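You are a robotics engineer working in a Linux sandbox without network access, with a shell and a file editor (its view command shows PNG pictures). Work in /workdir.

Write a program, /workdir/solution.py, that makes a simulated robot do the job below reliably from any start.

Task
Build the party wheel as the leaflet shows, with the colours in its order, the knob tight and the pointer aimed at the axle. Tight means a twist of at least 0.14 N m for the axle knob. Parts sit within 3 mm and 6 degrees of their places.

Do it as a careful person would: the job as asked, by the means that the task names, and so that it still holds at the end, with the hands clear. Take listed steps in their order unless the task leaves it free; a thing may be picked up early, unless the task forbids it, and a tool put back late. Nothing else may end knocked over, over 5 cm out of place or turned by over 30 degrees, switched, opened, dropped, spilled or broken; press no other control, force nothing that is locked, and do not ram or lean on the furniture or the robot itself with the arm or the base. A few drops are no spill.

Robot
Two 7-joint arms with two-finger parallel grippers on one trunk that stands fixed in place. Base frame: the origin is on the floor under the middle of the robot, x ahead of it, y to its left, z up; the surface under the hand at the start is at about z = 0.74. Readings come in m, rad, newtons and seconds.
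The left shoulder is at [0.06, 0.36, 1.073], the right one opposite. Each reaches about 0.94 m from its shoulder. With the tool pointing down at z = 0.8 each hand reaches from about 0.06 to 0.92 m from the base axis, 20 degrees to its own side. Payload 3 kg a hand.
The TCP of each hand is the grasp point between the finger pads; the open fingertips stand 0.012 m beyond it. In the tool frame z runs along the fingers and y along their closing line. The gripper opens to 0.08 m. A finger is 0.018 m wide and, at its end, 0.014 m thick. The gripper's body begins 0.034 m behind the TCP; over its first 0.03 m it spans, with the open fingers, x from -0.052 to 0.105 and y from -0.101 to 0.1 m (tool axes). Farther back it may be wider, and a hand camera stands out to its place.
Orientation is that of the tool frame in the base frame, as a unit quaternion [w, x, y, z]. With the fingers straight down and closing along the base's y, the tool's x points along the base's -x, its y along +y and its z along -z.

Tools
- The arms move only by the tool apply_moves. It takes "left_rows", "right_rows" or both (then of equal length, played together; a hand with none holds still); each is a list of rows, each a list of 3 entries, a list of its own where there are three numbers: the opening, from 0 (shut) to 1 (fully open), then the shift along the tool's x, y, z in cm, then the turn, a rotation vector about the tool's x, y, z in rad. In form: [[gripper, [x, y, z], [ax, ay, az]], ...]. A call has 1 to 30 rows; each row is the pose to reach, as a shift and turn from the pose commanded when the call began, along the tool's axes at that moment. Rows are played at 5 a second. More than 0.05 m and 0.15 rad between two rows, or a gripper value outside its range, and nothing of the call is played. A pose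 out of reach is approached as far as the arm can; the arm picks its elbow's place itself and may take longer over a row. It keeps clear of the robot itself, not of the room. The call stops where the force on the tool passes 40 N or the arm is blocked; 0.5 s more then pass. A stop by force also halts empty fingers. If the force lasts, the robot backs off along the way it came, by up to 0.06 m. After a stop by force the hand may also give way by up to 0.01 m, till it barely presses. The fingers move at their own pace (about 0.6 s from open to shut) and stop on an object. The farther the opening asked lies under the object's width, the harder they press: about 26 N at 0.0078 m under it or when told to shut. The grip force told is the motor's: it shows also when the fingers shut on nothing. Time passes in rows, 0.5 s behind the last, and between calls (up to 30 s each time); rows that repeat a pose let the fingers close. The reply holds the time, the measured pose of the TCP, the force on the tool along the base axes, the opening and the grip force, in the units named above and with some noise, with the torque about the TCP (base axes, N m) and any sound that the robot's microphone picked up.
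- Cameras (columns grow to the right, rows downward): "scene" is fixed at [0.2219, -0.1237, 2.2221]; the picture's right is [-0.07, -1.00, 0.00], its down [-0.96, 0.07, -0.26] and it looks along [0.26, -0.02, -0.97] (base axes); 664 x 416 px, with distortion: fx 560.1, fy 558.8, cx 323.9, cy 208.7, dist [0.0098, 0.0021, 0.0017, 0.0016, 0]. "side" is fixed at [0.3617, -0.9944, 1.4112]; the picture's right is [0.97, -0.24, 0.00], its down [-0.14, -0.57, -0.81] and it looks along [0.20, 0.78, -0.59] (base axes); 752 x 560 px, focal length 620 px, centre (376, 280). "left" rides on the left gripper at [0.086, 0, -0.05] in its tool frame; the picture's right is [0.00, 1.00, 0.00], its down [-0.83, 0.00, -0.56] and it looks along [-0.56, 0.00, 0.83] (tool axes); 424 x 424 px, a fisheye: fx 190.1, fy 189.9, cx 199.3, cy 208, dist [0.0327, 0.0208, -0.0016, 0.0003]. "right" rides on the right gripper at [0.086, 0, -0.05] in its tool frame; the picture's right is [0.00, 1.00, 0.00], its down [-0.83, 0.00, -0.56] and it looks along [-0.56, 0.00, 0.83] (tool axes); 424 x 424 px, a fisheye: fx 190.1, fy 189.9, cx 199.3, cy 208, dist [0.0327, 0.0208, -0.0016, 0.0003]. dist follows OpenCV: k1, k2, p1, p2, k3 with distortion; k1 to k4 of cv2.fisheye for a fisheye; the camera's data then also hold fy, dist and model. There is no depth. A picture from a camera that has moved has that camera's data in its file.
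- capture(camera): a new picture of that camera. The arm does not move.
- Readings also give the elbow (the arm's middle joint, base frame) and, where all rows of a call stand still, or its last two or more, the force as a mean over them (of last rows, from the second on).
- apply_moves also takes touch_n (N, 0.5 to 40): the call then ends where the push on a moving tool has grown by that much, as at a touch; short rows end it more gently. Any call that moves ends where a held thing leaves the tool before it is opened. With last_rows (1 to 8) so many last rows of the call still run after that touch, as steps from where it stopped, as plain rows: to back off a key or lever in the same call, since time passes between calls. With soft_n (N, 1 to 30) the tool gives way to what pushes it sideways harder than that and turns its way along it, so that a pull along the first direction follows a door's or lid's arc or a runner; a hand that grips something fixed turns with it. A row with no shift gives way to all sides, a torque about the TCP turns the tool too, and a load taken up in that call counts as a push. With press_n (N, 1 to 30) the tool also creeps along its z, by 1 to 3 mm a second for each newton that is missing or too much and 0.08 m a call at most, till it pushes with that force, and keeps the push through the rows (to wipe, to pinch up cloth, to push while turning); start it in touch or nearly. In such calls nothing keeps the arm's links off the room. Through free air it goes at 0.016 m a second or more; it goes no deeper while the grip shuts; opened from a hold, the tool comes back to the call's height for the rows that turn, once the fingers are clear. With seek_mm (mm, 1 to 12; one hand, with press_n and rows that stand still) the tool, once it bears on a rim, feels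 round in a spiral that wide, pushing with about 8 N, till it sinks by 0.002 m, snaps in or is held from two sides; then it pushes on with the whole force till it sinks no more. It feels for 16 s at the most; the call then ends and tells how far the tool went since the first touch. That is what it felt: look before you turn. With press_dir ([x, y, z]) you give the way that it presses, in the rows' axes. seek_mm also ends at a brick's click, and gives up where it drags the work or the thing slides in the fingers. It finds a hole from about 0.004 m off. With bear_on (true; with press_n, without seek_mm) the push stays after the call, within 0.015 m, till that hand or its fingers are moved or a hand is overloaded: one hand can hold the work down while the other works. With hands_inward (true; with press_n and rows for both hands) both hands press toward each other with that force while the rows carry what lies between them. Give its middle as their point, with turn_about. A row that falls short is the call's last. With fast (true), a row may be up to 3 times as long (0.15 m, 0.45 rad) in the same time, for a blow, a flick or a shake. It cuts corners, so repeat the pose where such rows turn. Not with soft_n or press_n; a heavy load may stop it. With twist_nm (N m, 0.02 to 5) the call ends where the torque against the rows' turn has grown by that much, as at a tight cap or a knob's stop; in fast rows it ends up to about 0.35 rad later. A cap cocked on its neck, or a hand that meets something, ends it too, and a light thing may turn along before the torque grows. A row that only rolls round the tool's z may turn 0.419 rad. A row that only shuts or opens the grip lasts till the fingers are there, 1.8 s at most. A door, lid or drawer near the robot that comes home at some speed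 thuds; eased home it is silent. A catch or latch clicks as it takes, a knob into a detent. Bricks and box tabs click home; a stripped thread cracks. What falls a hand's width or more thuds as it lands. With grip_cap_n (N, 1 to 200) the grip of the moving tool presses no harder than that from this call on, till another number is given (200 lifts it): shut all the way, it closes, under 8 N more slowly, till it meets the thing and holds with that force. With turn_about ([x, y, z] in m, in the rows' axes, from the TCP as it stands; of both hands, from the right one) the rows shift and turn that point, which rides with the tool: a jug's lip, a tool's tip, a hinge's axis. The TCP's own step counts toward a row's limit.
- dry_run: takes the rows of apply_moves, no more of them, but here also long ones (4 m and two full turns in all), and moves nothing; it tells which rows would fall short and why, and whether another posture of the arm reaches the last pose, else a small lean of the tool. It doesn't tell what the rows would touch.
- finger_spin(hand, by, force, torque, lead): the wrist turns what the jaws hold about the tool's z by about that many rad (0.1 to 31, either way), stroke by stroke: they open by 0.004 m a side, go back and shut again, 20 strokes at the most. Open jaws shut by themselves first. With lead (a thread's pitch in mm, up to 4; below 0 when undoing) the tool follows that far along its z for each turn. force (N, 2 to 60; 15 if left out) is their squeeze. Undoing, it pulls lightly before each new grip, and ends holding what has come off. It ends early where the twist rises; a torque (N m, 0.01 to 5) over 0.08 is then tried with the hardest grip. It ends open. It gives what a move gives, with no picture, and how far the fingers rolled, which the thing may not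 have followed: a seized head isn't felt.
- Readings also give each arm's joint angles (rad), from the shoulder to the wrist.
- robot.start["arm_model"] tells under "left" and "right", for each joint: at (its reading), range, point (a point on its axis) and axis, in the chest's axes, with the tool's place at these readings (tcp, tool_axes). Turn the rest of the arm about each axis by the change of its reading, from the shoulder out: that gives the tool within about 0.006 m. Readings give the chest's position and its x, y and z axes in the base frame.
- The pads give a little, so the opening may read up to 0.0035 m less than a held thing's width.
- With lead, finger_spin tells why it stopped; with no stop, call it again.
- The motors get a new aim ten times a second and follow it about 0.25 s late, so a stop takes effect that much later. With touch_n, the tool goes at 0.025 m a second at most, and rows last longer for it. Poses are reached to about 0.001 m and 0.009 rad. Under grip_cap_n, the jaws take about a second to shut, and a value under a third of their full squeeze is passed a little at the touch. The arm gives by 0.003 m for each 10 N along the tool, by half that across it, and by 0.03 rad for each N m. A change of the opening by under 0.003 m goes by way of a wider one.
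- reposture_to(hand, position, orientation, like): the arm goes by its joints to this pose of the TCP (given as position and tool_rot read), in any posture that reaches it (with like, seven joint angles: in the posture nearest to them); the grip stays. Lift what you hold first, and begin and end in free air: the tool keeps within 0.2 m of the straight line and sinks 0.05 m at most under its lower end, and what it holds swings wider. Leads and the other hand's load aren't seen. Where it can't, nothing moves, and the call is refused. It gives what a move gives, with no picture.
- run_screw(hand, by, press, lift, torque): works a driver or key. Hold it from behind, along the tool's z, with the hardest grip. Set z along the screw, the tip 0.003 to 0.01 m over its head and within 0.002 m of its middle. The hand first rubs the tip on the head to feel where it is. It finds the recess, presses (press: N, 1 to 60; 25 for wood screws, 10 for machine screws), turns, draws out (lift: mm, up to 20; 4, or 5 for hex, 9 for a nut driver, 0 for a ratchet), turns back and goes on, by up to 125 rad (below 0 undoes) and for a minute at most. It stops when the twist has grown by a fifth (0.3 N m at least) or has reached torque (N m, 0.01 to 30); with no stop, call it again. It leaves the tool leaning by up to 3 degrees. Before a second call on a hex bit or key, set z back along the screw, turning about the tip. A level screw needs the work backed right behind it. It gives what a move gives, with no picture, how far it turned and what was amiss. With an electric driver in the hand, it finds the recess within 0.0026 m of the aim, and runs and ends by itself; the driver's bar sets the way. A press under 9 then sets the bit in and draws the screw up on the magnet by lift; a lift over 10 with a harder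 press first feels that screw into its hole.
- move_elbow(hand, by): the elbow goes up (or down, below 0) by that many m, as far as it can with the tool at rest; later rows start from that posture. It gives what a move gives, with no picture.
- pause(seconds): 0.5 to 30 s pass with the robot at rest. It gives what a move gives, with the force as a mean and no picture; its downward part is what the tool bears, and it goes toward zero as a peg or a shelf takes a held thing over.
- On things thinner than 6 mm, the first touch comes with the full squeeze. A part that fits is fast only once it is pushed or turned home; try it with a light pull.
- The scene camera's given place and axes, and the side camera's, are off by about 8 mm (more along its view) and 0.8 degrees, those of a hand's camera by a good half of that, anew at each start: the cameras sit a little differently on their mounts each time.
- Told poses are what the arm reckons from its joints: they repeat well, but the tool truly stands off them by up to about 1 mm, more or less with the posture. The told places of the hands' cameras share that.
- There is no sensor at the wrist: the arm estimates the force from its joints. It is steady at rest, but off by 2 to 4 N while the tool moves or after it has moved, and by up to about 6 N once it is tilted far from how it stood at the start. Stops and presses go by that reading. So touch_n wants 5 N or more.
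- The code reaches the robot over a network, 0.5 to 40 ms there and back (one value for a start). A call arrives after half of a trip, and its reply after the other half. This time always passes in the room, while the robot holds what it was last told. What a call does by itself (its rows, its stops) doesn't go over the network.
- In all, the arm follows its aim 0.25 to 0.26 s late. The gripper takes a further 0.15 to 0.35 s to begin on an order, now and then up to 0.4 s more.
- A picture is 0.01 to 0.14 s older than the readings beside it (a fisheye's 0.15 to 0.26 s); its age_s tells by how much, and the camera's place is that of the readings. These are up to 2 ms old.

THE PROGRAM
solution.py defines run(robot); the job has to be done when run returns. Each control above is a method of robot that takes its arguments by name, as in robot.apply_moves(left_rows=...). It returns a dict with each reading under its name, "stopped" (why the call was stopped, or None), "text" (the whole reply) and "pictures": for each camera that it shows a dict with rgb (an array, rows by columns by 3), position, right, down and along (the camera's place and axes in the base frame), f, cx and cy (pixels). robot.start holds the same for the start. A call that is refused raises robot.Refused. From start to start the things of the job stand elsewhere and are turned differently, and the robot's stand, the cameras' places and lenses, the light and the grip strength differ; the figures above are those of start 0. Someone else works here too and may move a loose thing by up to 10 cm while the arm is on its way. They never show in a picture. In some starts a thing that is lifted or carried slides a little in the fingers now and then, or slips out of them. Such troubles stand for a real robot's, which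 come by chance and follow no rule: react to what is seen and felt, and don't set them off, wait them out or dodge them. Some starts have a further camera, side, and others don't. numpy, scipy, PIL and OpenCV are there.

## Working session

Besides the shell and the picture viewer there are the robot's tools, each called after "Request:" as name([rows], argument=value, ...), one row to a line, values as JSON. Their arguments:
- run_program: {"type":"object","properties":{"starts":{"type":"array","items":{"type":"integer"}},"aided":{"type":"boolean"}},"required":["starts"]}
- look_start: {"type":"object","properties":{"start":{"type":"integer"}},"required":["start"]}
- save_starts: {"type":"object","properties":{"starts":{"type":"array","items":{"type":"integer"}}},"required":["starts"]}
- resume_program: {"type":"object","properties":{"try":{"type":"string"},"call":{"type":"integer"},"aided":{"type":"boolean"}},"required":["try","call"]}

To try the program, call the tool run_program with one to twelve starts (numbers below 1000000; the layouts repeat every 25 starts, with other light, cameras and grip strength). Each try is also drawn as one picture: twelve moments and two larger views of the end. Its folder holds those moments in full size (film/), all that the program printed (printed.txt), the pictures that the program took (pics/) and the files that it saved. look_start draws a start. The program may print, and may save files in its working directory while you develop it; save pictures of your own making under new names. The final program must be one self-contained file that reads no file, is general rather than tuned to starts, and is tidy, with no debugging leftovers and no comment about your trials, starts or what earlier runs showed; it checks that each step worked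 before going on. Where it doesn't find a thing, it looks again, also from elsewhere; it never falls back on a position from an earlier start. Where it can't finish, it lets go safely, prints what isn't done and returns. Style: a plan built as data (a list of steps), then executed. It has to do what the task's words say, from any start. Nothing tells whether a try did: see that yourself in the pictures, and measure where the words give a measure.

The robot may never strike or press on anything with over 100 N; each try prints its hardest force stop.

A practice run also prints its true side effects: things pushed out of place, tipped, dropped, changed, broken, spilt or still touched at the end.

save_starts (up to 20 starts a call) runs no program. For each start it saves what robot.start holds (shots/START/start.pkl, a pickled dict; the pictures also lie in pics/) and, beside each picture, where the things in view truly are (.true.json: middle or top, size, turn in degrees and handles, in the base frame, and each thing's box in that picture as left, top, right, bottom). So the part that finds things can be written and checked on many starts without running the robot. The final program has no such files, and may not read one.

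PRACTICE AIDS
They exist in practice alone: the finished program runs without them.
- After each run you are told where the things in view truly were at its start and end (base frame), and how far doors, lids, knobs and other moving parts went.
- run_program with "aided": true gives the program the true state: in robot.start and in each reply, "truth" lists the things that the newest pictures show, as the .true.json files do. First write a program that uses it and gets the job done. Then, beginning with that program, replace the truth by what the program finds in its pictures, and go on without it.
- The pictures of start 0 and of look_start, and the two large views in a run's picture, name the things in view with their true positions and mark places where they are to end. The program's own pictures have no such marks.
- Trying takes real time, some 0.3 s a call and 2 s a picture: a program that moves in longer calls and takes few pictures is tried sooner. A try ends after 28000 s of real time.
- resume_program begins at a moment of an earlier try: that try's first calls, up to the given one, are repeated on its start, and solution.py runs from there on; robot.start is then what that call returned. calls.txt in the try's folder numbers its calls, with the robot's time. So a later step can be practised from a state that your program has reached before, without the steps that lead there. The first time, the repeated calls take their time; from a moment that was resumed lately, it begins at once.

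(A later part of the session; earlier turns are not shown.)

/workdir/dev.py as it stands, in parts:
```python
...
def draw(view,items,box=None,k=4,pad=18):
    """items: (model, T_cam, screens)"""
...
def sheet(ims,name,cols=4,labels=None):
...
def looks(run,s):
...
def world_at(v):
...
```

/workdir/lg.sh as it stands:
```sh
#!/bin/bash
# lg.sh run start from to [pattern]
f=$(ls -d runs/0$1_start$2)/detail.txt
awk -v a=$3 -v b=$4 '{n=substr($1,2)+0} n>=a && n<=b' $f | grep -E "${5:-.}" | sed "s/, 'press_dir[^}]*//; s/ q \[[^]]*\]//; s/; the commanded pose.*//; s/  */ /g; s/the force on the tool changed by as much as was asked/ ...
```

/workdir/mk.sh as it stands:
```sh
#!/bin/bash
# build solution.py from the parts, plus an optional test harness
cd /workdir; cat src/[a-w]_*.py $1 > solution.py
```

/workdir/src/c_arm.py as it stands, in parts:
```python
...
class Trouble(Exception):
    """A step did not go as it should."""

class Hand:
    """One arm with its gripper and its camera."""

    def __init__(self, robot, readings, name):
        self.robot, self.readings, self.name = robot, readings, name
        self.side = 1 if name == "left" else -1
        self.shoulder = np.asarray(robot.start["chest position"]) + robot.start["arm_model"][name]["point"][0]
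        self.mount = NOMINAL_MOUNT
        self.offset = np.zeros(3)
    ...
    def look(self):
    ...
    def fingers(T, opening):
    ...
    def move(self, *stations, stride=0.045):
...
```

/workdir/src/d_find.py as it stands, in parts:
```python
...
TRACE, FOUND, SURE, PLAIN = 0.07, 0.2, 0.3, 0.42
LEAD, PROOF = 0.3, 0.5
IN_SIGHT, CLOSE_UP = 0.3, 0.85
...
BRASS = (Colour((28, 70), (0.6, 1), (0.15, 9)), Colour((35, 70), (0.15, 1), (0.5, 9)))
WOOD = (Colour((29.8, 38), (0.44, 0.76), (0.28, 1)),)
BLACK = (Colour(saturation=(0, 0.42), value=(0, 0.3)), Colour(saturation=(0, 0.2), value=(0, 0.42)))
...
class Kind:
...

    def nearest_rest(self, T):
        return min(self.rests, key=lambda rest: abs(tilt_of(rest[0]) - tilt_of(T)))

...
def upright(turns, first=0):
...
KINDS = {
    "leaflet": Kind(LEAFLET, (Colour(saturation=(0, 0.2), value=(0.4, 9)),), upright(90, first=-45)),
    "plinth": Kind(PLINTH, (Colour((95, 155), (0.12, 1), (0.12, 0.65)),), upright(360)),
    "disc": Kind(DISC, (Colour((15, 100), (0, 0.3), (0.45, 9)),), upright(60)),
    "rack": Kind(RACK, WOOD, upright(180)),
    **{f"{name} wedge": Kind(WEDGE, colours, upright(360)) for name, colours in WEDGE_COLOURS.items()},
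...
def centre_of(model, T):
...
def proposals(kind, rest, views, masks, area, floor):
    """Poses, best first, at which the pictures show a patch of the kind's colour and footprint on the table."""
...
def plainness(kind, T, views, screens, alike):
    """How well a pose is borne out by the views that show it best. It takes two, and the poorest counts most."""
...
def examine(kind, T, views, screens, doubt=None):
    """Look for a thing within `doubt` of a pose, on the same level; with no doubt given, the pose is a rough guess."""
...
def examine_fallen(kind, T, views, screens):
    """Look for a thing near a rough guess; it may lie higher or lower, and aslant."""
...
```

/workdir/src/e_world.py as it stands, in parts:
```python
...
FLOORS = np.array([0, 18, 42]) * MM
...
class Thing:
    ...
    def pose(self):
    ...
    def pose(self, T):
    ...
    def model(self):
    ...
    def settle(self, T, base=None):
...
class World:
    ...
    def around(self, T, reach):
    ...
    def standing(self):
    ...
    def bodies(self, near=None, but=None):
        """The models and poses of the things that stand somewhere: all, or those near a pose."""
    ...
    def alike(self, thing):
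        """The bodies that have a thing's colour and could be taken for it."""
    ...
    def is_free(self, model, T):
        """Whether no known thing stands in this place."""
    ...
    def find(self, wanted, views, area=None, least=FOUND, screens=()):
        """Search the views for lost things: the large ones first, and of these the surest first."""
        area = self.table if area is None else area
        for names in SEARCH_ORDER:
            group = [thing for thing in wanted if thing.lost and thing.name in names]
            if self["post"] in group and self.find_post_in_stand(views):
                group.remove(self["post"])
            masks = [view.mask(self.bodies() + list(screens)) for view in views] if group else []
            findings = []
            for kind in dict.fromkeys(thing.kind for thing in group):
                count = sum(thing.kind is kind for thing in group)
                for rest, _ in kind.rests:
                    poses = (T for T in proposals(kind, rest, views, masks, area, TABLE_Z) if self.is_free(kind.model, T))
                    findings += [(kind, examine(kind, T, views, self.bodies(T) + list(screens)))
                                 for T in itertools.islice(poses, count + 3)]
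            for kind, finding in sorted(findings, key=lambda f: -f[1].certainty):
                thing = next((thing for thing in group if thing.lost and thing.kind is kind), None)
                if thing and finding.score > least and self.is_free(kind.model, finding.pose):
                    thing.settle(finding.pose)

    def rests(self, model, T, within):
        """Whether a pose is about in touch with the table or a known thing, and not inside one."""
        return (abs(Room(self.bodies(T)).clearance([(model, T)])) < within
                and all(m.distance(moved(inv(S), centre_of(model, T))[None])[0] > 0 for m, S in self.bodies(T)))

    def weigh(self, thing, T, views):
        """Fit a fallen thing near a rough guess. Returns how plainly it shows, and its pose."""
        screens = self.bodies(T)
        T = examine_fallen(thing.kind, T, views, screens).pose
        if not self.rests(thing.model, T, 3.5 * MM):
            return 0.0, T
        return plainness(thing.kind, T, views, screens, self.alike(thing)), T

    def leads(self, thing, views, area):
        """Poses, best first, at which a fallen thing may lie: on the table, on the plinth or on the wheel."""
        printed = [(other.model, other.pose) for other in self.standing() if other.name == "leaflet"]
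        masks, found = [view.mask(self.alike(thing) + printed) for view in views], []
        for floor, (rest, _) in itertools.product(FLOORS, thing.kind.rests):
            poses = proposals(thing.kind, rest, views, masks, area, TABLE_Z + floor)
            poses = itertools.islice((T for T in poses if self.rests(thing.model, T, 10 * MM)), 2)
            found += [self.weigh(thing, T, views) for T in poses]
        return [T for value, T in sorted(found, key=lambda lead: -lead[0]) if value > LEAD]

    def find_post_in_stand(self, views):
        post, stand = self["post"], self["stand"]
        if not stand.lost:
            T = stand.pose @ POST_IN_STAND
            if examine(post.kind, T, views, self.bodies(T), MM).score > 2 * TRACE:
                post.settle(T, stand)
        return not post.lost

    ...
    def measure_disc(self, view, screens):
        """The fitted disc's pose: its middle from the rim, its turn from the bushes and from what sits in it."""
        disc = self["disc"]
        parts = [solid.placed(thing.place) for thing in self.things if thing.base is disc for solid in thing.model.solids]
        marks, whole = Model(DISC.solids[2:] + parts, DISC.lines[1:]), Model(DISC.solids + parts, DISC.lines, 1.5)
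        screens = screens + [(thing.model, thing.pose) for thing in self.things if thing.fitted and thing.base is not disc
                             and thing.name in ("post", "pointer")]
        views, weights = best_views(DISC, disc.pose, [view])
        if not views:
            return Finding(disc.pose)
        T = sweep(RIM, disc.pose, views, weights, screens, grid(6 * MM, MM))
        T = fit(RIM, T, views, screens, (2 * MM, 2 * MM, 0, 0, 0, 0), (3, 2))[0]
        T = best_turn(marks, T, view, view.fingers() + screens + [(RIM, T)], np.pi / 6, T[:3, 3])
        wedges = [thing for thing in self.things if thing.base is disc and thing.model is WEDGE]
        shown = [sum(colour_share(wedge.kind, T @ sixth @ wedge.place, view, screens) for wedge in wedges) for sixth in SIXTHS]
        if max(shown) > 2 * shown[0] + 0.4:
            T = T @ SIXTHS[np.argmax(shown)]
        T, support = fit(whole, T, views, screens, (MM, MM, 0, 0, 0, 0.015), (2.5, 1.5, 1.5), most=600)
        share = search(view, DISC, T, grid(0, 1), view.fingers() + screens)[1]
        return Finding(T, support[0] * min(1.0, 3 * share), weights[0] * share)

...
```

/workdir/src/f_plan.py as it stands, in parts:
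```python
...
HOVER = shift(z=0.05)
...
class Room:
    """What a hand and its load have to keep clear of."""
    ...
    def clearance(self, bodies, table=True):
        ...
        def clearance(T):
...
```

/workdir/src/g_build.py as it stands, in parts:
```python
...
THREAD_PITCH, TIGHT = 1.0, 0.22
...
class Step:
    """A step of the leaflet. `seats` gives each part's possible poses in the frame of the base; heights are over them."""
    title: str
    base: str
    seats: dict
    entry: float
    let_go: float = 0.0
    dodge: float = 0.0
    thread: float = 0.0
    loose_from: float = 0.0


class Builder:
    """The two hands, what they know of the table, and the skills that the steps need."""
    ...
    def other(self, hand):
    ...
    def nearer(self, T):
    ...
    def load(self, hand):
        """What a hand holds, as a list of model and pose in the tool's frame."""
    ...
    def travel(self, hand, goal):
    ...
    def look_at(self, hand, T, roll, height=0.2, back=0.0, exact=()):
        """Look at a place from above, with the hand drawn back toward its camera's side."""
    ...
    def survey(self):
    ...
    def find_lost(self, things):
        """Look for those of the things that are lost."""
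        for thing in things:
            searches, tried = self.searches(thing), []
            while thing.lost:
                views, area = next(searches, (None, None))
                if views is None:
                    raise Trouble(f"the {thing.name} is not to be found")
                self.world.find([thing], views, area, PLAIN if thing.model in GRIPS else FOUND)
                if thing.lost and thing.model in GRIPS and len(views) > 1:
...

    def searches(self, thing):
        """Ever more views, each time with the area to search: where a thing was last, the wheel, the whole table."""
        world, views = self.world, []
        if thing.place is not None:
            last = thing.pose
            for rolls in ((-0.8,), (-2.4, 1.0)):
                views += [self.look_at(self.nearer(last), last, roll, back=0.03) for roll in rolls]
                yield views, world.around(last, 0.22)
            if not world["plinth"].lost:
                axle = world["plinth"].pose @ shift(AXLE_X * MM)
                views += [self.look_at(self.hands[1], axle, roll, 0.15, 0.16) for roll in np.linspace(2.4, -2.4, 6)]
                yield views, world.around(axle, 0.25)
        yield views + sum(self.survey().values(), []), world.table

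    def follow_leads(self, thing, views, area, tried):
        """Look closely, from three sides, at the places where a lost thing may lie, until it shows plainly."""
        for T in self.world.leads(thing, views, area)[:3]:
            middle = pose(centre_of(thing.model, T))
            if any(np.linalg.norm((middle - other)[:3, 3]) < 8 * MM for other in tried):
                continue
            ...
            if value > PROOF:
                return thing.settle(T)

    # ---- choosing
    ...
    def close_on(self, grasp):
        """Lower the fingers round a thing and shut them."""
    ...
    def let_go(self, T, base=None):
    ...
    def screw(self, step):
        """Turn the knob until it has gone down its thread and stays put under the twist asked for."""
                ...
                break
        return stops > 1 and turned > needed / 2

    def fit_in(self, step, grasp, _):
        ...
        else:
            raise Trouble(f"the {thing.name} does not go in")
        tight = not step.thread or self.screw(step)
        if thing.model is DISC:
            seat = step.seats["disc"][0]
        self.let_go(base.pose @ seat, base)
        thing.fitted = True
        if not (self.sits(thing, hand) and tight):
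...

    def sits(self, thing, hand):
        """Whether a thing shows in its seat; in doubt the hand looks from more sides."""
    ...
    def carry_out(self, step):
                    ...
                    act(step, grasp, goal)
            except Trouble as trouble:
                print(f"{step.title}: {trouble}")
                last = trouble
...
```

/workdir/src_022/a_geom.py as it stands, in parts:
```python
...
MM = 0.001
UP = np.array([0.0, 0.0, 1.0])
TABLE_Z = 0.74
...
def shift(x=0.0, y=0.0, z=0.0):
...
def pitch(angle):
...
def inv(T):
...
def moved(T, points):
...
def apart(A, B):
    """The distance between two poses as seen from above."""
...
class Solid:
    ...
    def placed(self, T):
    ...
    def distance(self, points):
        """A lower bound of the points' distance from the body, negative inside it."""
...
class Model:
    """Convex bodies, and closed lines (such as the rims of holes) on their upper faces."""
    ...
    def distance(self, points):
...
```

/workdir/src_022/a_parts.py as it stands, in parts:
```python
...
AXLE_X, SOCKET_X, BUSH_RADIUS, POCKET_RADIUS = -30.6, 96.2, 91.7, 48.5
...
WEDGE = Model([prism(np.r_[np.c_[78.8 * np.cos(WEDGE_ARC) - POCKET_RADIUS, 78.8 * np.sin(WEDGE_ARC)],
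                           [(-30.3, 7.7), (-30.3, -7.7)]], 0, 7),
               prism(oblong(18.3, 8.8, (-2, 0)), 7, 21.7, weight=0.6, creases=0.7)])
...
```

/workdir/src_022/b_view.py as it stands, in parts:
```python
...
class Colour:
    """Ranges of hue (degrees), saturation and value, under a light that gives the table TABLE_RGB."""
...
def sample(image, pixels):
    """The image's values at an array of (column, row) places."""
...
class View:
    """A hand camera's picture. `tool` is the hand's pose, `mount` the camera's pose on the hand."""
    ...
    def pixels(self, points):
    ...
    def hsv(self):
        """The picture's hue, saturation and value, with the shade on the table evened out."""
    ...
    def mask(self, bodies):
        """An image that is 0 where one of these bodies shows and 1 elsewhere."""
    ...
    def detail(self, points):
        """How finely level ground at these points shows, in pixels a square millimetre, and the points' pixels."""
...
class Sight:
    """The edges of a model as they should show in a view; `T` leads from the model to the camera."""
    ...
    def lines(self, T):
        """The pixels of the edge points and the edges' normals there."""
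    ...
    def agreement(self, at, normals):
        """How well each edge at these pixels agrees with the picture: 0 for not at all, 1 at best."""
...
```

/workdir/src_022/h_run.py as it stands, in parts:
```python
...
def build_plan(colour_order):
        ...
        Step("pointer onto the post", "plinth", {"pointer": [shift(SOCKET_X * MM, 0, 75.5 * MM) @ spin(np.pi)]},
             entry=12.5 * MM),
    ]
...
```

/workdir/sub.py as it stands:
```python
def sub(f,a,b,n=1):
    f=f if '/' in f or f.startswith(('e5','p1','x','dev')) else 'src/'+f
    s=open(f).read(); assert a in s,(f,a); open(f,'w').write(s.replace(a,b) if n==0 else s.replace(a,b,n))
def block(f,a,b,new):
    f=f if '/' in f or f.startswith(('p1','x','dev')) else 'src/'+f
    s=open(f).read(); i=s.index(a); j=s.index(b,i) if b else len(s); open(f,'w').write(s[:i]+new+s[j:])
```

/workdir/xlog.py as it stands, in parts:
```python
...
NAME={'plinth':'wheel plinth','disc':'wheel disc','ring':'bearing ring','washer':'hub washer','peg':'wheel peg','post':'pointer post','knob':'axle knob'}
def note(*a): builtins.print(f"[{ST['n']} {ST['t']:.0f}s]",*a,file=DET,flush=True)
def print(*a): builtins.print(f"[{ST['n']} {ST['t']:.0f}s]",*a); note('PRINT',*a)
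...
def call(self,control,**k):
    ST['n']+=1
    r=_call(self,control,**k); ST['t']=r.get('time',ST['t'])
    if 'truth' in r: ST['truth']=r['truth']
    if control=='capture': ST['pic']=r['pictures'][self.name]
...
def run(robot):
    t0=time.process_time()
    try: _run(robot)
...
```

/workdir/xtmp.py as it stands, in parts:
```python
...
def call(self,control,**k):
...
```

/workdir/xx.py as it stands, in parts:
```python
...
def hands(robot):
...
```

```bash
cd /workdir; W=150 ./lg.sh 24 162 309 900 'PRINT|weigh|CHOOSE|dry' | head -90
```

```text
[310 0s] CHOOSE fit_in peg left at [935.5 279.4 0. ] lean 55 roll -145 cost 5.6 slack 0.008 to [632.2 15.9]
[324 531s] PRINT DROP peg 60 100
[324 531s] PRINT pegs into the rim: the peg slipped out of the fingers
[332 551s] PRINT found peg [642.5 -14.2 5.8] tilt 90 err[ 29.3 17.8 -54.2] tilt 0
[333 551s] CHOOSE haul disc right at [551.8 -27.6 28. ] lean 0 roll 25 cost 0.9 slack 0.210 to [ 517.4 -110.8]
[333 551s] PRINT haul disc
[349 598s] weigh peg 3 0.70 [575.3 -93.3 65.1] tilt 1 err[0.3 0.6 1. ] tilt 0
[349 598s] weigh peg 3 0.31 [ 505.9 -168.2 58.3] tilt 108 err[-14.2 33.2 6.7] tilt 0
[349 598s] weigh peg 3 0.21 [ 536.5 -205.3 50.8] tilt 90 err[23.7 -6.1 -2.2] tilt 0
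[355 626s] weigh peg 6 0.63 [575.2 -93.4 65.1] tilt 1 err[0.2 0.6 1. ] tilt 0
[355 626s] PRINT found peg [575.3 -93.2 44.6] tilt 1 err[0.2 0.6 1. ] tilt 0
[356 626s] CHOOSE fit_in peg right at [575.3 -93.2 44.6] lean -0 roll 30 cost 0.1 slack 0.225 to [597.4 -62.2]
[366 646s] PRINT DROP peg 95 200
[366 646s] PRINT pegs into the rim: the peg slipped out of the fingers
[373 662s] weigh peg 3 0.71 [475.1 -21.4 58.5] tilt 0 err[0.1 0.6 1.3] tilt 0
[373 662s] weigh peg 3 0.34 [ 462. -147.1 46.2] tilt 86 err[27.3 8.4 -7.1] tilt 0
[379 695s] weigh peg 6 0.71 [475. -21.5 59. ] tilt 2 err[0.2 0.6 1.8] tilt 0
[379 695s] PRINT found peg [475.7 -21. 38.5] tilt 2 err[0.2 0.6 1.8] tilt 0
[380 695s] CHOOSE fit_in peg right at [475.7 -21. 38.5] lean -0 roll -6 cost 0.0 slack 0.268 to [597.1 -62. ]
[390 718s] PRINT DROP peg 50 300
[390 718s] PRINT pegs into the rim: the peg slipped out of the fingers
[397 734s] weigh peg 3 0.40 [ 509.3 -139.1 44.3] tilt 93 err[ 33.8 -5.3 -15.4] tilt 0
[438 839s] weigh peg 19 0.32 [ 475.2 -137.1 65.5] tilt 9 err[-0.3 0.5 1.4] tilt 0
[438 839s] weigh peg 19 0.24 [ 499.3 -178. 46.4] tilt 99 err[-20.4 24.1 -5.9] tilt 0
[444 872s] weigh peg 22 0.36 [ 476.1 -138.2 65.8] tilt 2 err[ 0.3 -0.2 1.6] tilt 0
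[444 872s] PRINT pegs into the rim: the peg is not to be found
[462 916s] weigh peg 9 0.35 [ 476.3 -138.1 65.5] tilt 1 err[ 0.4 -0. 1.3] tilt 0
[462 916s] weigh peg 9 0.53 [ 462.3 -147.4 44.3] tilt 75 err[-10.5 -6.9 -16.8] tilt 0
[468 946s] weigh peg 12 0.35 [ 462.9 -147.7 44.2] tilt 82 err[ -9.5 -7.7 -16.3] tilt 0
[474 964s] weigh peg 12 0.35 [ 476.2 -138.1 65.7] tilt 2 err[0.3 0.1 1.5] tilt 0
[496 996s] weigh peg 19 0.28 [ 475.4 -137.3 63.4] tilt 12 err[ 0.3 0.4 -0.7] tilt 0
[496 996s] PRINT pegs into the rim: the peg is not to be found
[502 1029s] weigh peg 3 0.26 [ 499.5 -176.5 44.1] tilt 95 err[-20.8 25.1 -8.5] tilt 0
[502 1029s] weigh peg 3 0.32 [ 463. -147.6 44.3] tilt 85 err[ -9.2 -7.7 -16.1] tilt 0
[508 1050s] weigh peg 6 0.33 [ 463.4 -147.7 45.1] tilt 86 err[ -8.9 -7.7 -15.2] tilt 0
[521 1078s] weigh peg 9 0.37 [ 476.1 -138.4 65.4] tilt 2 err[ 0.2 -0.3 1.3] tilt 0
[521 1078s] weigh peg 9 0.25 [ 499.9 -176.2 44.3] tilt 93 err[-20.9 24.7 -8.5] tilt 0
[527 1114s] weigh peg 12 0.36 [ 476.4 -138.3 65.4] tilt 3 err[ 0.4 -0.1 1.2] tilt 0
[549 1147s] weigh peg 19 0.34 [ 461.5 -154.1 44.1] tilt 85 err[-10.5 -17.4 -16.2] tilt 0
[549 1147s] PRINT pegs into the rim: the peg is not to be found
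[555 1191s] weigh peg 3 0.26 [ 500.8 -177.2 46.1] tilt 97 err[-19.6 24.2 -6.4] tilt 0
[567 1224s] weigh peg 9 0.32 [ 475. -136.8 62.4] tilt 9 err[-0.5 0.9 -1.7] tilt 0
[573 1269s] weigh peg 12 0.33 [ 476.3 -137.9 65.9] tilt 1 err[0.3 0.2 1.7] tilt 0
[595 1304s] weigh peg 19 0.30 [ 475. -137.2 63.4] tilt 13 err[-0.1 0.4 -0.7] tilt 0
[595 1304s] PRINT pegs into the rim: the peg is not to be found
[601 1344s] weigh peg 3 0.32 [ 508.6 -137.3 45.6] tilt 99 err[ 32.6 -3.5 -13.7] tilt 0
[607 1368s] weigh peg 6 0.34 [ 508.8 -136.4 44.3] tilt 92 err[ 33.5 -2.5 -15.6] tilt 0
[620 1397s] weigh peg 9 0.21 [620.6 -97.7 5.8] tilt 90 err[ 23.1 51.2 -48.2] tilt 0
[620 1397s] weigh peg 9 0.36 [ 476.2 -138.4 65.5] tilt 3 err[ 0.4 -0.4 1.3] tilt 0
[626 1434s] weigh peg 12 0.35 [ 476.3 -137.9 66. ] tilt 1 err[0.3 0.1 1.8] tilt 0
[648 1468s] weigh peg 19 0.25 [ 475.5 -137.3 62.5] tilt 13 err[ 0.4 0.4 -1.5] tilt 0
[648 1468s] PRINT pegs into the rim: the peg is not to be found
[666 1530s] weigh peg 9 0.38 [ 476.3 -138.2 65.6] tilt 3 err[ 0.4 -0.1 1.4] tilt 0
[672 1563s] weigh peg 12 0.36 [ 476.1 -137.8 65.9] tilt 1 err[0.1 0.2 1.7] tilt 0
[694 1595s] weigh peg 19 0.30 [ 476.6 -138.3 59.8] tilt 10 err[ 1.3 -0.3 -4.3] tilt 0
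[694 1595s] PRINT pegs into the rim: the peg is not to be found
[712 1664s] weigh peg 9 0.28 [ 474.9 -136.4 65.4] tilt 7 err[-0.6 1.3 1.3] tilt 0
[712 1664s] weigh peg 9 0.29 [ 463.2 -153.6 44.3] tilt 87 err[ -9. -17.3 -15.9] tilt 0
[734 1715s] weigh peg 19 0.32 [ 499.6 -177.4 44. ] tilt 89 err[-20.3 24.5 -9. ] tilt 0
[740 1746s] PRINT pegs into the rim: the peg is not to be found
[781 1844s] weigh peg 19 0.24 [ 475.3 -137.5 64. ] tilt 13 err[ 0. -0.1 -0.1] tilt 0
[781 1844s] PRINT pegs into the rim: the peg is not to be found
[787 1880s] weigh peg 3 0.42 [ 508.9 -137.4 44.2] tilt 93 err[ 32.9 -3.6 -15.6] tilt 0
[793 1899s] weigh peg 6 0.31 [ 509.4 -136.5 44.1] tilt 96 err[ 34. -2.7 -15.4] tilt 0
[828 1978s] weigh peg 19 0.32 [ 474.4 -136.7 64.8] tilt 9 err[-1. 1.1 0.6] tilt 0
[828 1978s] weigh peg 19 0.33 [ 461.9 -154.2 44.1] tilt 87 err[-10.2 -17.6 -16.1] tilt 0
[840 2029s] weigh peg 22 0.36 [ 475.9 -138.2 66. ] tilt 2 err[ 0. -0.1 1.9] tilt 0
[840 2029s] PRINT pegs into the rim: the peg is not to be found
[858 2072s] weigh peg 9 0.35 [ 476.2 -138.3 65.6] tilt 2 err[ 0.3 -0.2 1.5] tilt 0
[864 2103s] weigh peg 12 0.37 [ 476.1 -137.9 65.7] tilt 2 err[0.2 0.2 1.5] tilt 0
[886 2135s] weigh peg 19 0.32 [ 475.1 -137.1 65. ] tilt 9 err[-0.3 0.6 0.9] tilt 0
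[886 2135s] PRINT pegs into the rim: the peg is not to be found
[892 2173s] weigh peg 3 0.35 [ 508.9 -136.2 44.2] tilt 102 err[ 33.1 -2.3 -14.9] tilt 0
```

```bash
cd /workdir && export OMP_NUM_THREADS=1 && python - <<'E'
from sub import sub, block
sub('xlog.py',"    ST['n']+=1\n","    ST['n']+=1\n    if time.time()-T0[0]>LIMIT[0]: raise SystemError('real-time limit')\n")
sub('xlog.py',"def note(*a)","T0=[time.time()]; LIMIT=[1000]\ndef note(*a)")
sub('xlog.py',"    t0=time.process_time()","    t0=time.process_time(); T0[0]=time.time()")
import pickle
L=pickle.load(open('runs/024_start162/looks.pkl','rb')); print(len(L))
pickle.dump([p for p in L if p['n']<900],open('runs/024_start162/looks.pkl','wb'))
E
cat > q20.py <<'E'
from dev import *
L=looks(24,162); ims=[];lab=[]
def parts(kind,T,view,screens,alike):
    camera = inv(view.camera)
    sight = Sight(view, kind.model, camera @ T, [(model, camera @ S) for model, S in view.fingers() + screens], 200)
    at, normals = sight.lines(camera @ T)
    outside, coloured = view.mask([(kind.model, T)]), kind.coloured(view.hsv).astype(np.float32)
    outward = sample(outside, at + 3 * normals) - sample(outside, at - 3 * normals)
    c=sample(view.mask(alike), at)*sight.weight; c/=c.sum()+1e-9
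    o=np.sign(outward)[:,None]
    return '%.2f i%.2f o%.2f s%.1f'%(c@sight.agreement(at,normals), c@sample(coloured,at-2*o*normals), c@sample(coloured,at+2*o*normals),sight.share)
for n,pos,tilt in ((355,(575.3,-93.3,44.6),0),(379,(475.3,-21.4,38),0),(444,(476.1,-138.2,44.6),0),(474,(476.1,-138.2,44.6),0),(468,(462.9,-147.7,44.2),1),(607,(508.8,-136.4,44.3),1),(332,(642.5,-14.2,5.8),1)):
    V=[v for v in L if v.n<=n][-3:]; W=world_at(V[-1]); t=[t for t in W.things if t.name=='peg' and not t.fitted][0]
    T=shift(*(np.array(pos)*MM+TABLE_Z*UP))@(pitch(np.pi/2)@shift(z=-.019) if tilt else np.eye(4))
    if n==332: V=[v for v in L if 324<v.n<=n]; T=world_at(at(L,334)).things[W.things.index(t)].pose
    else: T=examine_fallen(t.kind,T,V,W.bodies(T)).pose
    print(n,[parts(t.kind,T,v,W.bodies(T),W.alike(t)) for v in V],'%.2f'%plainness(t.kind,T,V,W.bodies(T),W.alike(t)))
    for v in (V+V)[:3]:
        c=v.pixels(centre_of(t.model,T)); ims.append(draw(v,[(t.model,inv(v.camera)@T,())],box=(c[0]-35,c[1]-35,70),k=200)); lab.append(n)
sheet(ims,'v/a.png',6,lab)
E
time python q20.py
```

```text
1100
355 ['0.29 i0.86 o0.04 s1.0', '0.36 i0.66 o0.20 s1.0', '0.35 i0.89 o0.06 s1.0'] 0.60
379 ['0.47 i0.78 o0.01 s1.0', '0.44 i0.91 o0.06 s1.0', '0.38 i0.77 o0.08 s1.0'] 0.70
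444 ['0.33 i1.00 o0.32 s1.0', '0.27 i0.72 o0.60 s1.0', '0.31 i0.87 o0.82 s1.0'] 0.36
474 ['0.36 i1.00 o0.32 s1.0', '0.34 i0.74 o0.62 s1.0', '0.34 i0.88 o0.86 s1.0'] 0.43
468 ['0.17 i1.00 o0.70 s0.7', '0.28 i1.00 o0.86 s0.7', '0.24 i0.61 o0.51 s0.6'] 0.32
607 ['0.31 i0.99 o0.77 s0.7', '0.32 i0.81 o0.38 s0.5', '0.19 i0.70 o0.40 s0.5'] 0.42
332 ['0.00 i0.00 o0.00 s0.0', '0.00 i0.00 o0.00 s0.0', '0.78 i0.00 o0.85 s0.2'] 0.00
real	0m10.954s
user	0m8.787s
sys	0m2.026s
```

View /workdir/v/a.png

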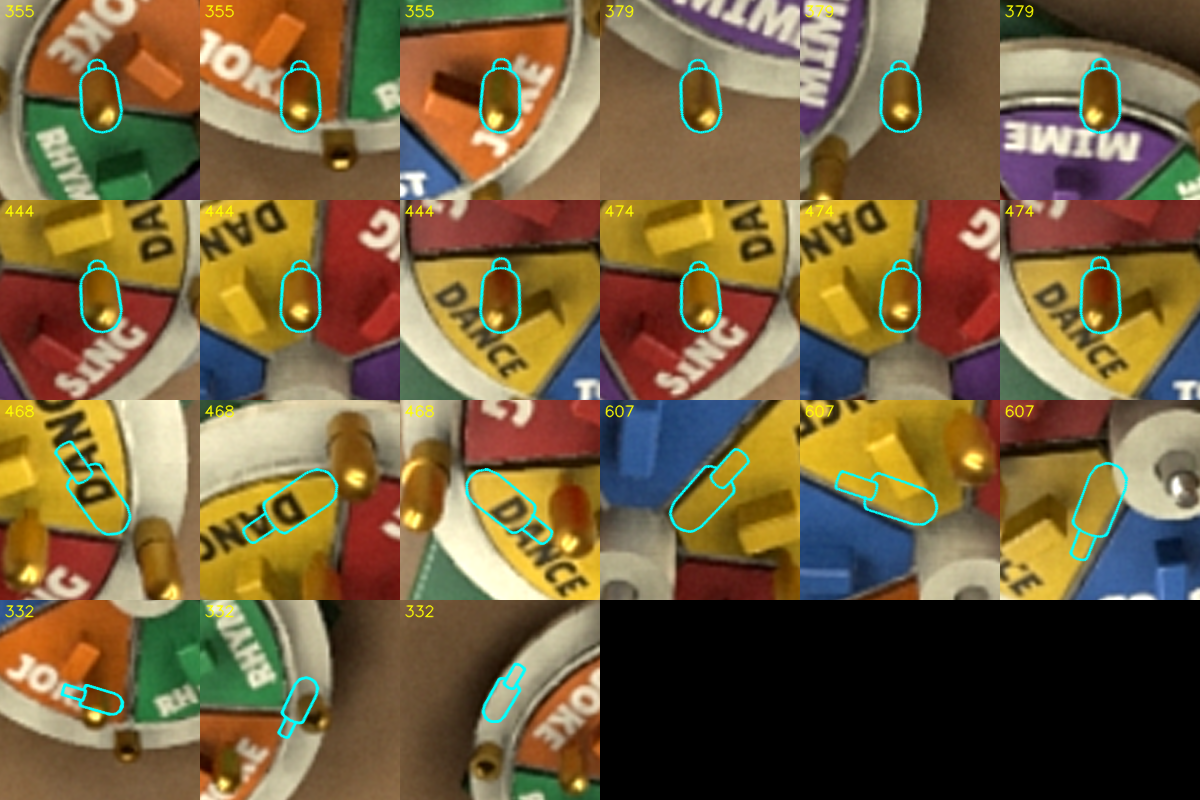

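```bash
cd /workdir && export OMP_NUM_THREADS=1 && cat > q21.py <<'E'
from dev import *
Y=KINDS['yellow wedge']; B=KINDS['peg']
for run,s in ((22,162),(22,159),(22,168),(22,171),(22,173),(21,110),(21,130),(21,149),(22,153)):
    P=pickle.load(open(f'/workdir/runs/{run:03d}_start{s}/looks.pkl','rb')); M={p['cam']:p['mount'] for p in P}
    P=[p for p in P if sum(w[0]=='peg' and w[4] for w in p['world']) in (2,3,4)][::3][:6]
    A={'peg':[],'yellow wedge':[]}
    for p in P:
        v=View(p,p['width'],M[p['cam']]); v.rec=p; W=world_at(v)
        for t in W.standing():
            if t.name in A and v.detail(centre_of(t.model,t.pose)[None])[0][0]>0.5:
                m=cv2.erode(1-v.mask([(Model(t.model.solids[:1]),t.pose)]),np.ones((5,5)))*v.past_fingers>0; A[t.name].append(v.hsv[m])
    for k,a in A.items():
        if a:
            a=np.concatenate(a); print(s,k[:6],len(a),'hue',np.percentile(a[:,0],[10,50,90]).round(),'sat',np.percentile(a[:,1],[10,50,90]).round(2),'val',np.percentile(a[:,2],[10,50,90]).round(2),'brass %.2f yellow %.2f brass-yellow %.2f'%(B.coloured(a).mean(),Y.coloured(a).mean(),(B.coloured(a)&~Y.coloured(a)).mean()))
E
time python q21.py
```

```text
162 peg 2966 hue [30. 35. 41.] sat [0.62 0.84 0.95] val [0.35 0.44 0.74] brass 0.91 yellow 0.07 brass-yellow 0.84
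162 yellow 8630 hue [39. 43. 46.] sat [0.48 0.71 0.91] val [0.21 0.41 0.8 ] brass 0.82 yellow 0.38 brass-yellow 0.45
159 peg 3132 hue [31. 36. 44.] sat [0.48 0.73 0.89] val [0.36 0.46 0.71] brass 0.91 yellow 0.10 brass-yellow 0.80
159 yellow 9738 hue [40. 44. 46.] sat [0.48 0.72 0.82] val [0.37 0.58 0.73] brass 0.90 yellow 0.73 brass-yellow 0.17
168 peg 2393 hue [31. 37. 43.] sat [0.57 0.79 0.92] val [0.34 0.42 0.67] brass 0.93 yellow 0.10 brass-yellow 0.82
168 yellow 12180 hue [39. 45. 47.] sat [0.44 0.75 0.88] val [0.33 0.58 0.76] brass 0.90 yellow 0.68 brass-yellow 0.23
171 peg 2837 hue [31. 36. 41.] sat [0.58 0.78 0.91] val [0.29 0.38 0.65] brass 0.88 yellow 0.07 brass-yellow 0.82
171 yellow 4870 hue [42. 45. 47.] sat [0.34 0.55 0.82] val [0.35 0.66 0.85] brass 0.89 yellow 0.70 brass-yellow 0.20
173 peg 1330 hue [32. 37. 44.] sat [0.47 0.83 0.94] val [0.35 0.42 0.66] brass 0.94 yellow 0.10 brass-yellow 0.84
173 yellow 4403 hue [43. 47. 49.] sat [0.66 0.79 0.88] val [0.4  0.62 0.84] brass 0.98 yellow 0.84 brass-yellow 0.15
110 peg 1823 hue [31. 34. 41.] sat [0.6  0.8  0.92] val [0.33 0.42 0.61] brass 0.94 yellow 0.07 brass-yellow 0.87
110 yellow 11637 hue [40. 45. 47.] sat [0.55 0.73 0.82] val [0.23 0.56 0.78] brass 0.86 yellow 0.67 brass-yellow 0.19
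130 peg 1827 hue [32. 35. 43.] sat [0.61 0.82 0.94] val [0.33 0.4  0.67] brass 0.98 yellow 0.10 brass-yellow 0.89
130 yellow 5890 hue [37. 46. 48.] sat [0.23 0.62 0.86] val [0.26 0.57 0.79] brass 0.81 yellow 0.60 brass-yellow 0.24
149 peg 5451 hue [33. 36. 42.] sat [0.65 0.85 0.92] val [0.34 0.48 0.69] brass 0.98 yellow 0.08 brass-yellow 0.90
149 yellow 11510 hue [42. 45. 48.] sat [0.57 0.79 0.89] val [0.2  0.49 0.79] brass 0.85 yellow 0.66 brass-yellow 0.19
153 peg 1277 hue [32. 36. 43.] sat [0.54 0.78 0.92] val [0.29 0.4  0.56] brass 0.93 yellow 0.08 brass-yellow 0.85
153 yellow 5001 hue [43. 47. 49.] sat [0.66 0.8  0.87] val [0.35 0.63 0.79] brass 0.93 yellow 0.78 brass-yellow 0.15
real	0m2.454s
user	0m1.863s
sys	0m0.491s
```

```bash
cd /workdir && export OMP_NUM_THREADS=1 && cat > ed.py <<'E'
from sub import sub, block
sub('d_find.py','''WOOD = (''','''DARK_BRASS = (Colour((28, 41.5), (0.55, 1), (0.15, 9)),)
WOOD = (''')
sub('d_find.py','''    def nearest_rest(''','''    def unlike_yellow(self):
        """The same kind, less the hues that it shares with the yellow wedge."""
        return replace(self, colours=DARK_BRASS) if self.colours is BRASS else self

    def nearest_rest(''')
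sub('d_find.py','LEAD, PROOF = 0.3, 0.5','LEAD, PROOF = 0.25, 0.42')
sub('e_world.py','''                if thing and finding.score > least and self.is_free(kind.model, finding.pose):''','''                if thing and min(finding.score, finding.certainty + 0.15) > least and self.is_free(kind.model, finding.pose):''')
block('e_world.py','    def rests(','    def find_post_in_stand(','''    def rests(self, model, T, within):
        """Whether a pose is about in touch with the table or a known thing, and not sunk into one."""
        bodies, body = self.bodies(T), model.solids[0]
        sunk = min((m.distance(moved(inv(S) @ T, body.middle[None]))[0] for m, S in bodies), default=1)
        return abs(Room(bodies).clearance([(model, T)])) < within and sunk > -body.distance(body.middle) - 0.6 * within

    def weigh(self, thing, T, views):
        """Fit a fallen thing near a rough guess. Returns how plainly it shows, and its pose."""
        kind, screens = thing.kind.unlike_yellow(), self.bodies(T)
        T = examine_fallen(kind, T, views, screens).pose
        on_its_mate = thing.base is not None and thing.base.name != "stand" and apart(T, thing.pose) < 8 * MM
        if on_its_mate or self.rests(thing.model, T, 3.5 * MM):
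            return plainness(kind, T, views, screens, self.alike(thing)), T
        return 0.0, T

    def leads(self, thing, views, area):
        """Poses, best first, at which a fallen thing may lie: where it was, on the table, the plinth or the wheel."""
        printed = [(other.model, other.pose) for other in self.standing() if other.name == "leaflet"]
        masks, kind = [view.mask(self.alike(thing) + printed) for view in views], thing.kind.unlike_yellow()
        guesses = [thing.pose] if thing.base else []
        for floor, (rest, _) in itertools.product(FLOORS, kind.rests):
            poses = proposals(kind, rest, views, masks, area, TABLE_Z + floor)
            guesses += itertools.islice((T for T in poses if self.rests(thing.model, T, 10 * MM)), 2)
        found = sorted((self.weigh(thing, T, views) for T in guesses), key=lambda lead: -lead[0])
        return [T for value, T in found if value > LEAD]

''')
sub('c_arm.py','''class Hand:''','''class DeadEnd(Trouble):
    """A trouble that another try would not mend."""


class Hand:''')
sub('g_build.py','raise Trouble(f"the {thing.name} is not to be found")','raise DeadEnd(f"the {thing.name} is not to be found")')
sub('g_build.py','''            except Trouble as trouble:
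                print(f"{step.title}: {trouble}")''','''            except DeadEnd:
                raise
            except Trouble as trouble:
                print(f"{step.title}: {trouble}")''')
block('g_build.py','    def searches(','    def follow_leads(','''    def searches(self, thing):
        """Ever more views, each time with the area to search: where a thing was last, the wheel, the whole table."""
        world, views = self.world, []
        if thing.place is not None:
            last = thing.pose
            for rolls in ((-0.8,), (-2.4, 1.0)):
                views += [self.look_at(self.nearer(last), last, roll, back=0.03) for roll in rolls]
                yield views, world.around(last, 0.22)
        for height, back in ((0.15, 0.16), (0.13, 0.23)):
            if thing.place is not None and not world["plinth"].lost:
                axle = world["plinth"].pose @ shift(AXLE_X * MM)
                views += [self.look_at(self.hands[1], axle, roll, height, back) for roll in np.linspace(2.4, -2.4, 6)]
                yield views, world.around(axle, 0.25)
            views += sum(self.survey().values(), [])
            yield views, world.table
            views = []

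''')
sub('g_build.py','''            return thing.settle(T)''','''            thing.settle(T)
                return''')
# pointer
sub('g_build.py','''    loose_from: float = 0.0
''','''    loose_from: float = 0.0
    draw_back: float = 0.0
''')
sub('h_run.py','entry=12.5 * MM),','entry=12.5 * MM, draw_back=MM),')
block('g_build.py','''        self.let_go(base.pose @ seat, base)
''','    def sits(','''        sits = self.leave(step, seat)
        if not sits and step.draw_back and self.take_again(grasp):
            sits = self.leave(step, seat)
        if not (sits and tight):
            thing.fitted, thing.lost = False, True
            raise Trouble(f"the {thing.name} does not sit right")

    def leave(self, step, seat):
        """Let go of a thing in its seat; returns whether it sits. A mate that has play is first drawn upright."""
        grasp, hand, base = self.grasp, self.grasp.hand, self.world[step.base]
        if step.draw_back:
            way = (base.pose @ seat @ shift(-step.draw_back) @ grasp.grip - hand.tool)[:3, 3]
            hand.move(pose(way * (1, 1, 0)) @ hand.tool, stride=0.001)
        self.let_go(base.pose @ seat, base)
        grasp.thing.fitted = True
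        return self.sits(grasp.thing, hand)

    def take_again(self, grasp):
        """Grip a thing that shows close to its seat, without lifting it. Returns whether it was there."""
        thing, hand = grasp.thing, grasp.hand
        hand.opening = grasp.opening
        self.travel(hand, HOVER @ thing.pose @ grasp.grip)
        finding = examine(thing.kind, thing.pose, [self.look(hand)], self.world.bodies(thing.pose, thing), 6 * MM)
        if finding.score > SURE:
            thing.pose, thing.fitted = finding.pose, False
            self.close_on(grasp)
            self.grasp, thing.held = grasp, True
        return thing.held

''')
E
python ed.py; cat > q22.py <<'E'
from dev import *
import time
L=looks(24,162)
def run(ns,known=None):
    V=[v for v in L if ns[0]<=v.n<=ns[1]]; W=world_at(V[-1]); t=[t for t in W.things if t.name=='peg' and not t.fitted][0]; t.lost=True
    R=[]; w=W.weigh
    def weigh(*a):
        r=w(*a); R.append(r); return r
    W.weigh=weigh; t0=time.time(); W.leads(t,V,W.around(W['disc'].pose,0.25))
    print(ns,len(V),'%.0fs'%(time.time()-t0),[('%.2f'%v,(1000*(centre_of(t.model,T)-TABLE_Z*UP)).round().astype(int).tolist()) for v,T in sorted(R,key=lambda r:-r[0])[:3]],flush=True)
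import sys
for ns in eval(sys.argv[1]): run(ns)
E
python q22.py "[(325,332),(345,349),(367,373),(391,397),(391,416),(439,444)]" & python q22.py "[(445,462),(463,468),(497,502),(503,508),(602,607),(788,793)]"; wait
```

```text
(325, 332) 3 10s [('0.37', [612, -14, 64]), ('0.00', [774, -193, 21]), ('0.00', [594, 56, 21])]
(345, 349) 3 10s [('0.64', [575, -93, 65]), ('0.17', [609, -66, 21]), ('0.17', [598, -49, 6])]
(367, 373) 3 10s [('0.67', [475, -21, 59]), ('0.14', [495, -1, 6]), ('0.07', [777, -148, 21])]
(391, 397) 3 7s [('0.49', [475, -137, 65]), ('0.00', [748, -176, 21]), ('0.00', [759, -159, 26])]
(391, 416) 12 13s [('0.55', [476, -138, 66]), ('0.00', [758, 148, 24]), ('0.00', [465, -123, 21])]
(439, 444) 3 6s [('0.52', [476, -138, 66]), ('0.18', [463, -131, 49]), ('0.00', [750, -157, 21])]bash:  8265 Killed                     python q22.py "[(445,462),(463,468),(497,502),(503,508),(602,607),(788,793)]"
```

```bash
cd /workdir && export OMP_NUM_THREADS=1 && cat > ed.py <<'E'
from sub import sub, block
sub('d_find.py','LEAD, PROOF = 0.25, 0.42','LEAD, PROOF = 0.22, 0.38')
sub('e_world.py','''        parts = [solid.placed(thing.place) for thing in self.things if thing.base is disc for solid in thing.model.solids]
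''','''        riders = [thing for thing in self.things if thing.fitted and thing.base is disc]
        parts = [solid.placed(thing.place) for thing in riders for solid in thing.model.solids]
''')
sub('e_world.py','wedges = [thing for thing in self.things if thing.base is disc and thing.model is WEDGE]','wedges = [thing for thing in riders if thing.model is WEDGE]')
sub('g_build.py','''        return stops > 1 and turned > needed / 2
''','''        if stops > 1 and turned < needed / 2:
            hand.call("finger_spin", hand=hand.name, by=-turned - 3, lead=-THREAD_PITCH)
        return stops > 1 and turned > needed / 2
''')
sub('g_build.py','tight = not step.thread or self.screw(step)','tight = step.thread > 0 and self.screw(step)')
sub('g_build.py','if not (sits and tight):','if not (tight if step.thread else sits):')
E
python ed.py
cat > xa.py <<'E'
DROPS={'pointer':[(70,140)]}; STOP='nothing'; LIMIT[0]=420
_leave=Builder.leave; ONCE=[1]
def leave(B,step,seat):
    if ONCE: ONCE.pop(); step=replace(step,draw_back=-3.3*MM)
    return _leave(B,step,seat)
Builder.leave=leave
E
python mkres.py 22 153 351 xa.py xdrop.py
```

```text
runs/022_start153 ['369', '780.9', 's', 'capture']
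```

Request:
resume_program(try="022_start153", call=369, aided=true)

```text
start 153: the program ran to its end; ended at 1009 s after 89 calls; force stops 0; side effects: none; picture: runs/025_start153/film.png
truly, at the start (base frame, m): wheel plinth middle [0.56, -0.113, 0.78], turned 78.0 degrees; bearing ring middle [0.917, 0.169, 0.745], turned -170.0 degrees; wheel disc middle [0.572, 0.151, 0.758], turned 1.0 degrees; red wedge middle [0.598, -0.32, 0.751], turned 140.0 degrees; wheel peg middle [0.684, 0.284, 0.756], turned -39.0 degrees; yellow wedge middle [0.485, -0.482, 0.751], turned -117.0 degrees; wheel peg middle [0.52, 0.312, 0.756], turned -61.0 degrees; blue wedge middle [0.704, -0.518, 0.751], turned -83.0 degrees; wheel peg middle [0.704, -0.036, 0.756], turned 83.0 degrees; orange wedge middle [0.38, -0.21, 0.751], turned 90.0 degrees; wheel peg middle [0.682, 0.011, 0.756], turned -44.0 degrees; green wedge middle [0.865, -0.52, 0.751], turned 144.0 degrees; wheel peg middle [0.712, 0.023, 0.756], turned -83.0 degrees; purple wedge middle [0.675, -0.661, 0.751], turned -156.0 degrees; wheel peg middle [0.702, 0.12, 0.756], turned 86.0 degrees; hub washer middle [0.806, -0.12, 0.744], turned 87.0 degrees
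truly, at the end (base frame, m): wheel plinth middle [0.56, -0.114, 0.78], turned 78.0 degrees; bearing ring middle [0.554, -0.144, 0.763], turned -160.0 degrees; wheel disc middle [0.554, -0.145, 0.786], turned -132.0 degrees; red wedge middle [0.543, -0.192, 0.788], turned -12.0 degrees; wheel peg middle [0.525, -0.058, 0.793], turned 163.0 degrees; yellow wedge middle [0.589, -0.178, 0.788], turned 48.0 degrees; wheel peg middle [0.492, -0.214, 0.793], turned 107.0 degrees; blue wedge middle [0.599, -0.13, 0.788], turned 108.0 degrees; wheel peg middle [0.643, -0.164, 0.793], turned -1.0 degrees; orange wedge middle [0.565, -0.096, 0.788], turned 167.0 degrees; wheel peg middle [0.464, -0.126, 0.793], turned -116.0 degrees; green wedge middle [0.518, -0.112, 0.788], turned -131.0 degrees; wheel peg middle [0.582, -0.232, 0.793], turned 176.0 degrees; purple wedge middle [0.508, -0.16, 0.788], turned -72.0 degrees; wheel peg middle [0.615, -0.076, 0.793], turned -28.0 degrees; hub washer middle [0.554, -0.145, 0.808], turned 67.0 degrees
[380 799s] DROP pointer 70 140
[380 799s] pointer onto the post: the pointer slipped out of the fingers
[393 831s] found pointer [ 498.4 -187.6   45. ] tilt 3 
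[394 831s] tow pointer
[415 891s] found pointer [ 486.4 -156.7   45. ] tilt 3 
[416 891s] tow pointer
[437 948s] found pointer [ 488.2 -126.6   44.9] tilt 4 
[438 948s] tow pointer
[459 1009s] e])
    ~~~~~~~~~~~~~~^^^^^^^^^^^^^^^^
  File "solution.py", line 2000, in g
    r=f(self,*a,**k)
  File "solution.py", line 1540, in find_lost
    self.follow_leads(thing, views, area, tried)
    ~~~~~~~~~~~~~~~~~^^^^^^^^^^^^^^^^^^^^^^^^^^^
  File "solution.py", line 1567, in follow_leads
    close = [self.look_at(self.nearer(T), middle, roll, height) for roll in (1.0, -0.7, -2.4)]
             ~~~~~~~~~~~~^^^^^^^^^^^^^^^^^^^^^^^^^^^^^^^^^^^^^^
  File "solution.py", line 1494, in look_at
    return self.look(hand, exact)
           ~~~~~~~~~^^^^^^^^^^^^^
  File "solution.py", line 2000, in g
    r=f(self,*a,**k)
  File "solution.py", line 1477, in look
    view, other = hand.look(), self.other(hand)
                  ~~~~~~~~~^^
  File "solution.py", line 1992, in hl
    v=_hl(self); B=ST['B']; g=B.grasp
  File "solution.py", line 530, in look
    picture = self.call("capture", camera=self.name)["pictures"][self.name]
              ~~~~~~~~~^^^^^^^^^^^^^^^^^^^^^^^^^^^^^
  File "solution.py", line 1972, in call
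    if time.time()-T0[0]>LIMIT[0]: raise SystemError('real-time limit')
                                   ^^^^^^^^^^^^^^^^^^^^^^^^^^^^^^^^^^^^
SystemError: real-time limit

[459 1009s] cpu 89
```

```bash
cd /workdir; W=150 ./lg.sh 25 153 0 900 'PRINT|weigh|CHOOSE|dry|SITS|insert' | head -40
```

```text
[370 0s] CHOOSE fit_in pointer right at [ 839.8 -414.8 0. ] lean 25 roll 168 cost 2.7 slack 0.081 to [579.7 -20. ]
[380 799s] PRINT DROP pointer 70 140
[380 799s] PRINT pointer onto the post: the pointer slipped out of the fingers
[387 814s] weigh pointer 3 0.69 [ 497.1 -191.9 49.7] tilt 1 
[387 814s] weigh pointer 3 0.30 [524.4 -38.1 41.1] tilt 8 
[393 831s] weigh pointer 6 0.66 [ 497.1 -192.4 49.9] tilt 3 
[393 831s] PRINT found pointer [ 498.4 -187.6 45. ] tilt 3 
[394 831s] CHOOSE tow pointer right at [ 498.4 -187.6 45. ] lean -0 roll 29 cost 0.0 slack 0.314 to [ 486.9 -159.9]
[394 831s] PRINT tow pointer
[409 864s] weigh pointer 3 0.72 [ 483.7 -160.7 49.9] tilt 3 
[409 864s] weigh pointer 3 0.42 [595.9 -40.1 35.6] tilt 18 
[415 891s] weigh pointer 6 0.71 [ 483.6 -160.8 49.9] tilt 3 
[415 891s] PRINT found pointer [ 486.4 -156.7 45. ] tilt 3 
[416 891s] CHOOSE tow pointer right at [ 486.4 -156.7 45. ] lean -0 roll -16 cost 0.1 slack 0.324 to [ 486.4 -126.7]
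[416 891s] PRINT tow pointer
[431 927s] weigh pointer 3 0.68 [ 484.7 -129.7 49.6] tilt 3 
[431 927s] weigh pointer 3 0.37 [593.6 -41.6 40.5] tilt 14 
[437 948s] weigh pointer 6 0.66 [ 484.6 -129.9 49.9] tilt 4 
[437 948s] PRINT found pointer [ 488.2 -126.6 44.9] tilt 4 
[438 948s] CHOOSE tow pointer right at [ 488.2 -126.6 44.9] lean -0 roll 125 cost 0.1 slack 0.359 to [507.4 -80.4]
[438 948s] PRINT tow pointer
[453 988s] weigh pointer 3 0.70 [506.4 -81.9 49.7] tilt 2 
[453 988s] weigh pointer 3 0.25 [545.6 -31.5 40.2] tilt 33 
[459 1009s] PRINT e])
[459 1009s] PRINT cpu 89
```

```bash
cd /workdir && sed -i "s/DROPS={[^}]*}/DROPS={}/; s/LIMIT\[0\]=420/LIMIT[0]=240/" xa.py && python mkres.py 22 153 351 xa.py xdrop.py; uptime; free -m
```

```text
runs/022_start153 ['369', '780.9', 's', 'capture']
 21:58:11 up 14:32,  0 users,  load average: 0.09, 0.13, 0.10
               total        used        free      shared  buff/cache   available
Mem:            3984         350        3559          13         300        3634
Swap:              0           0           0
```

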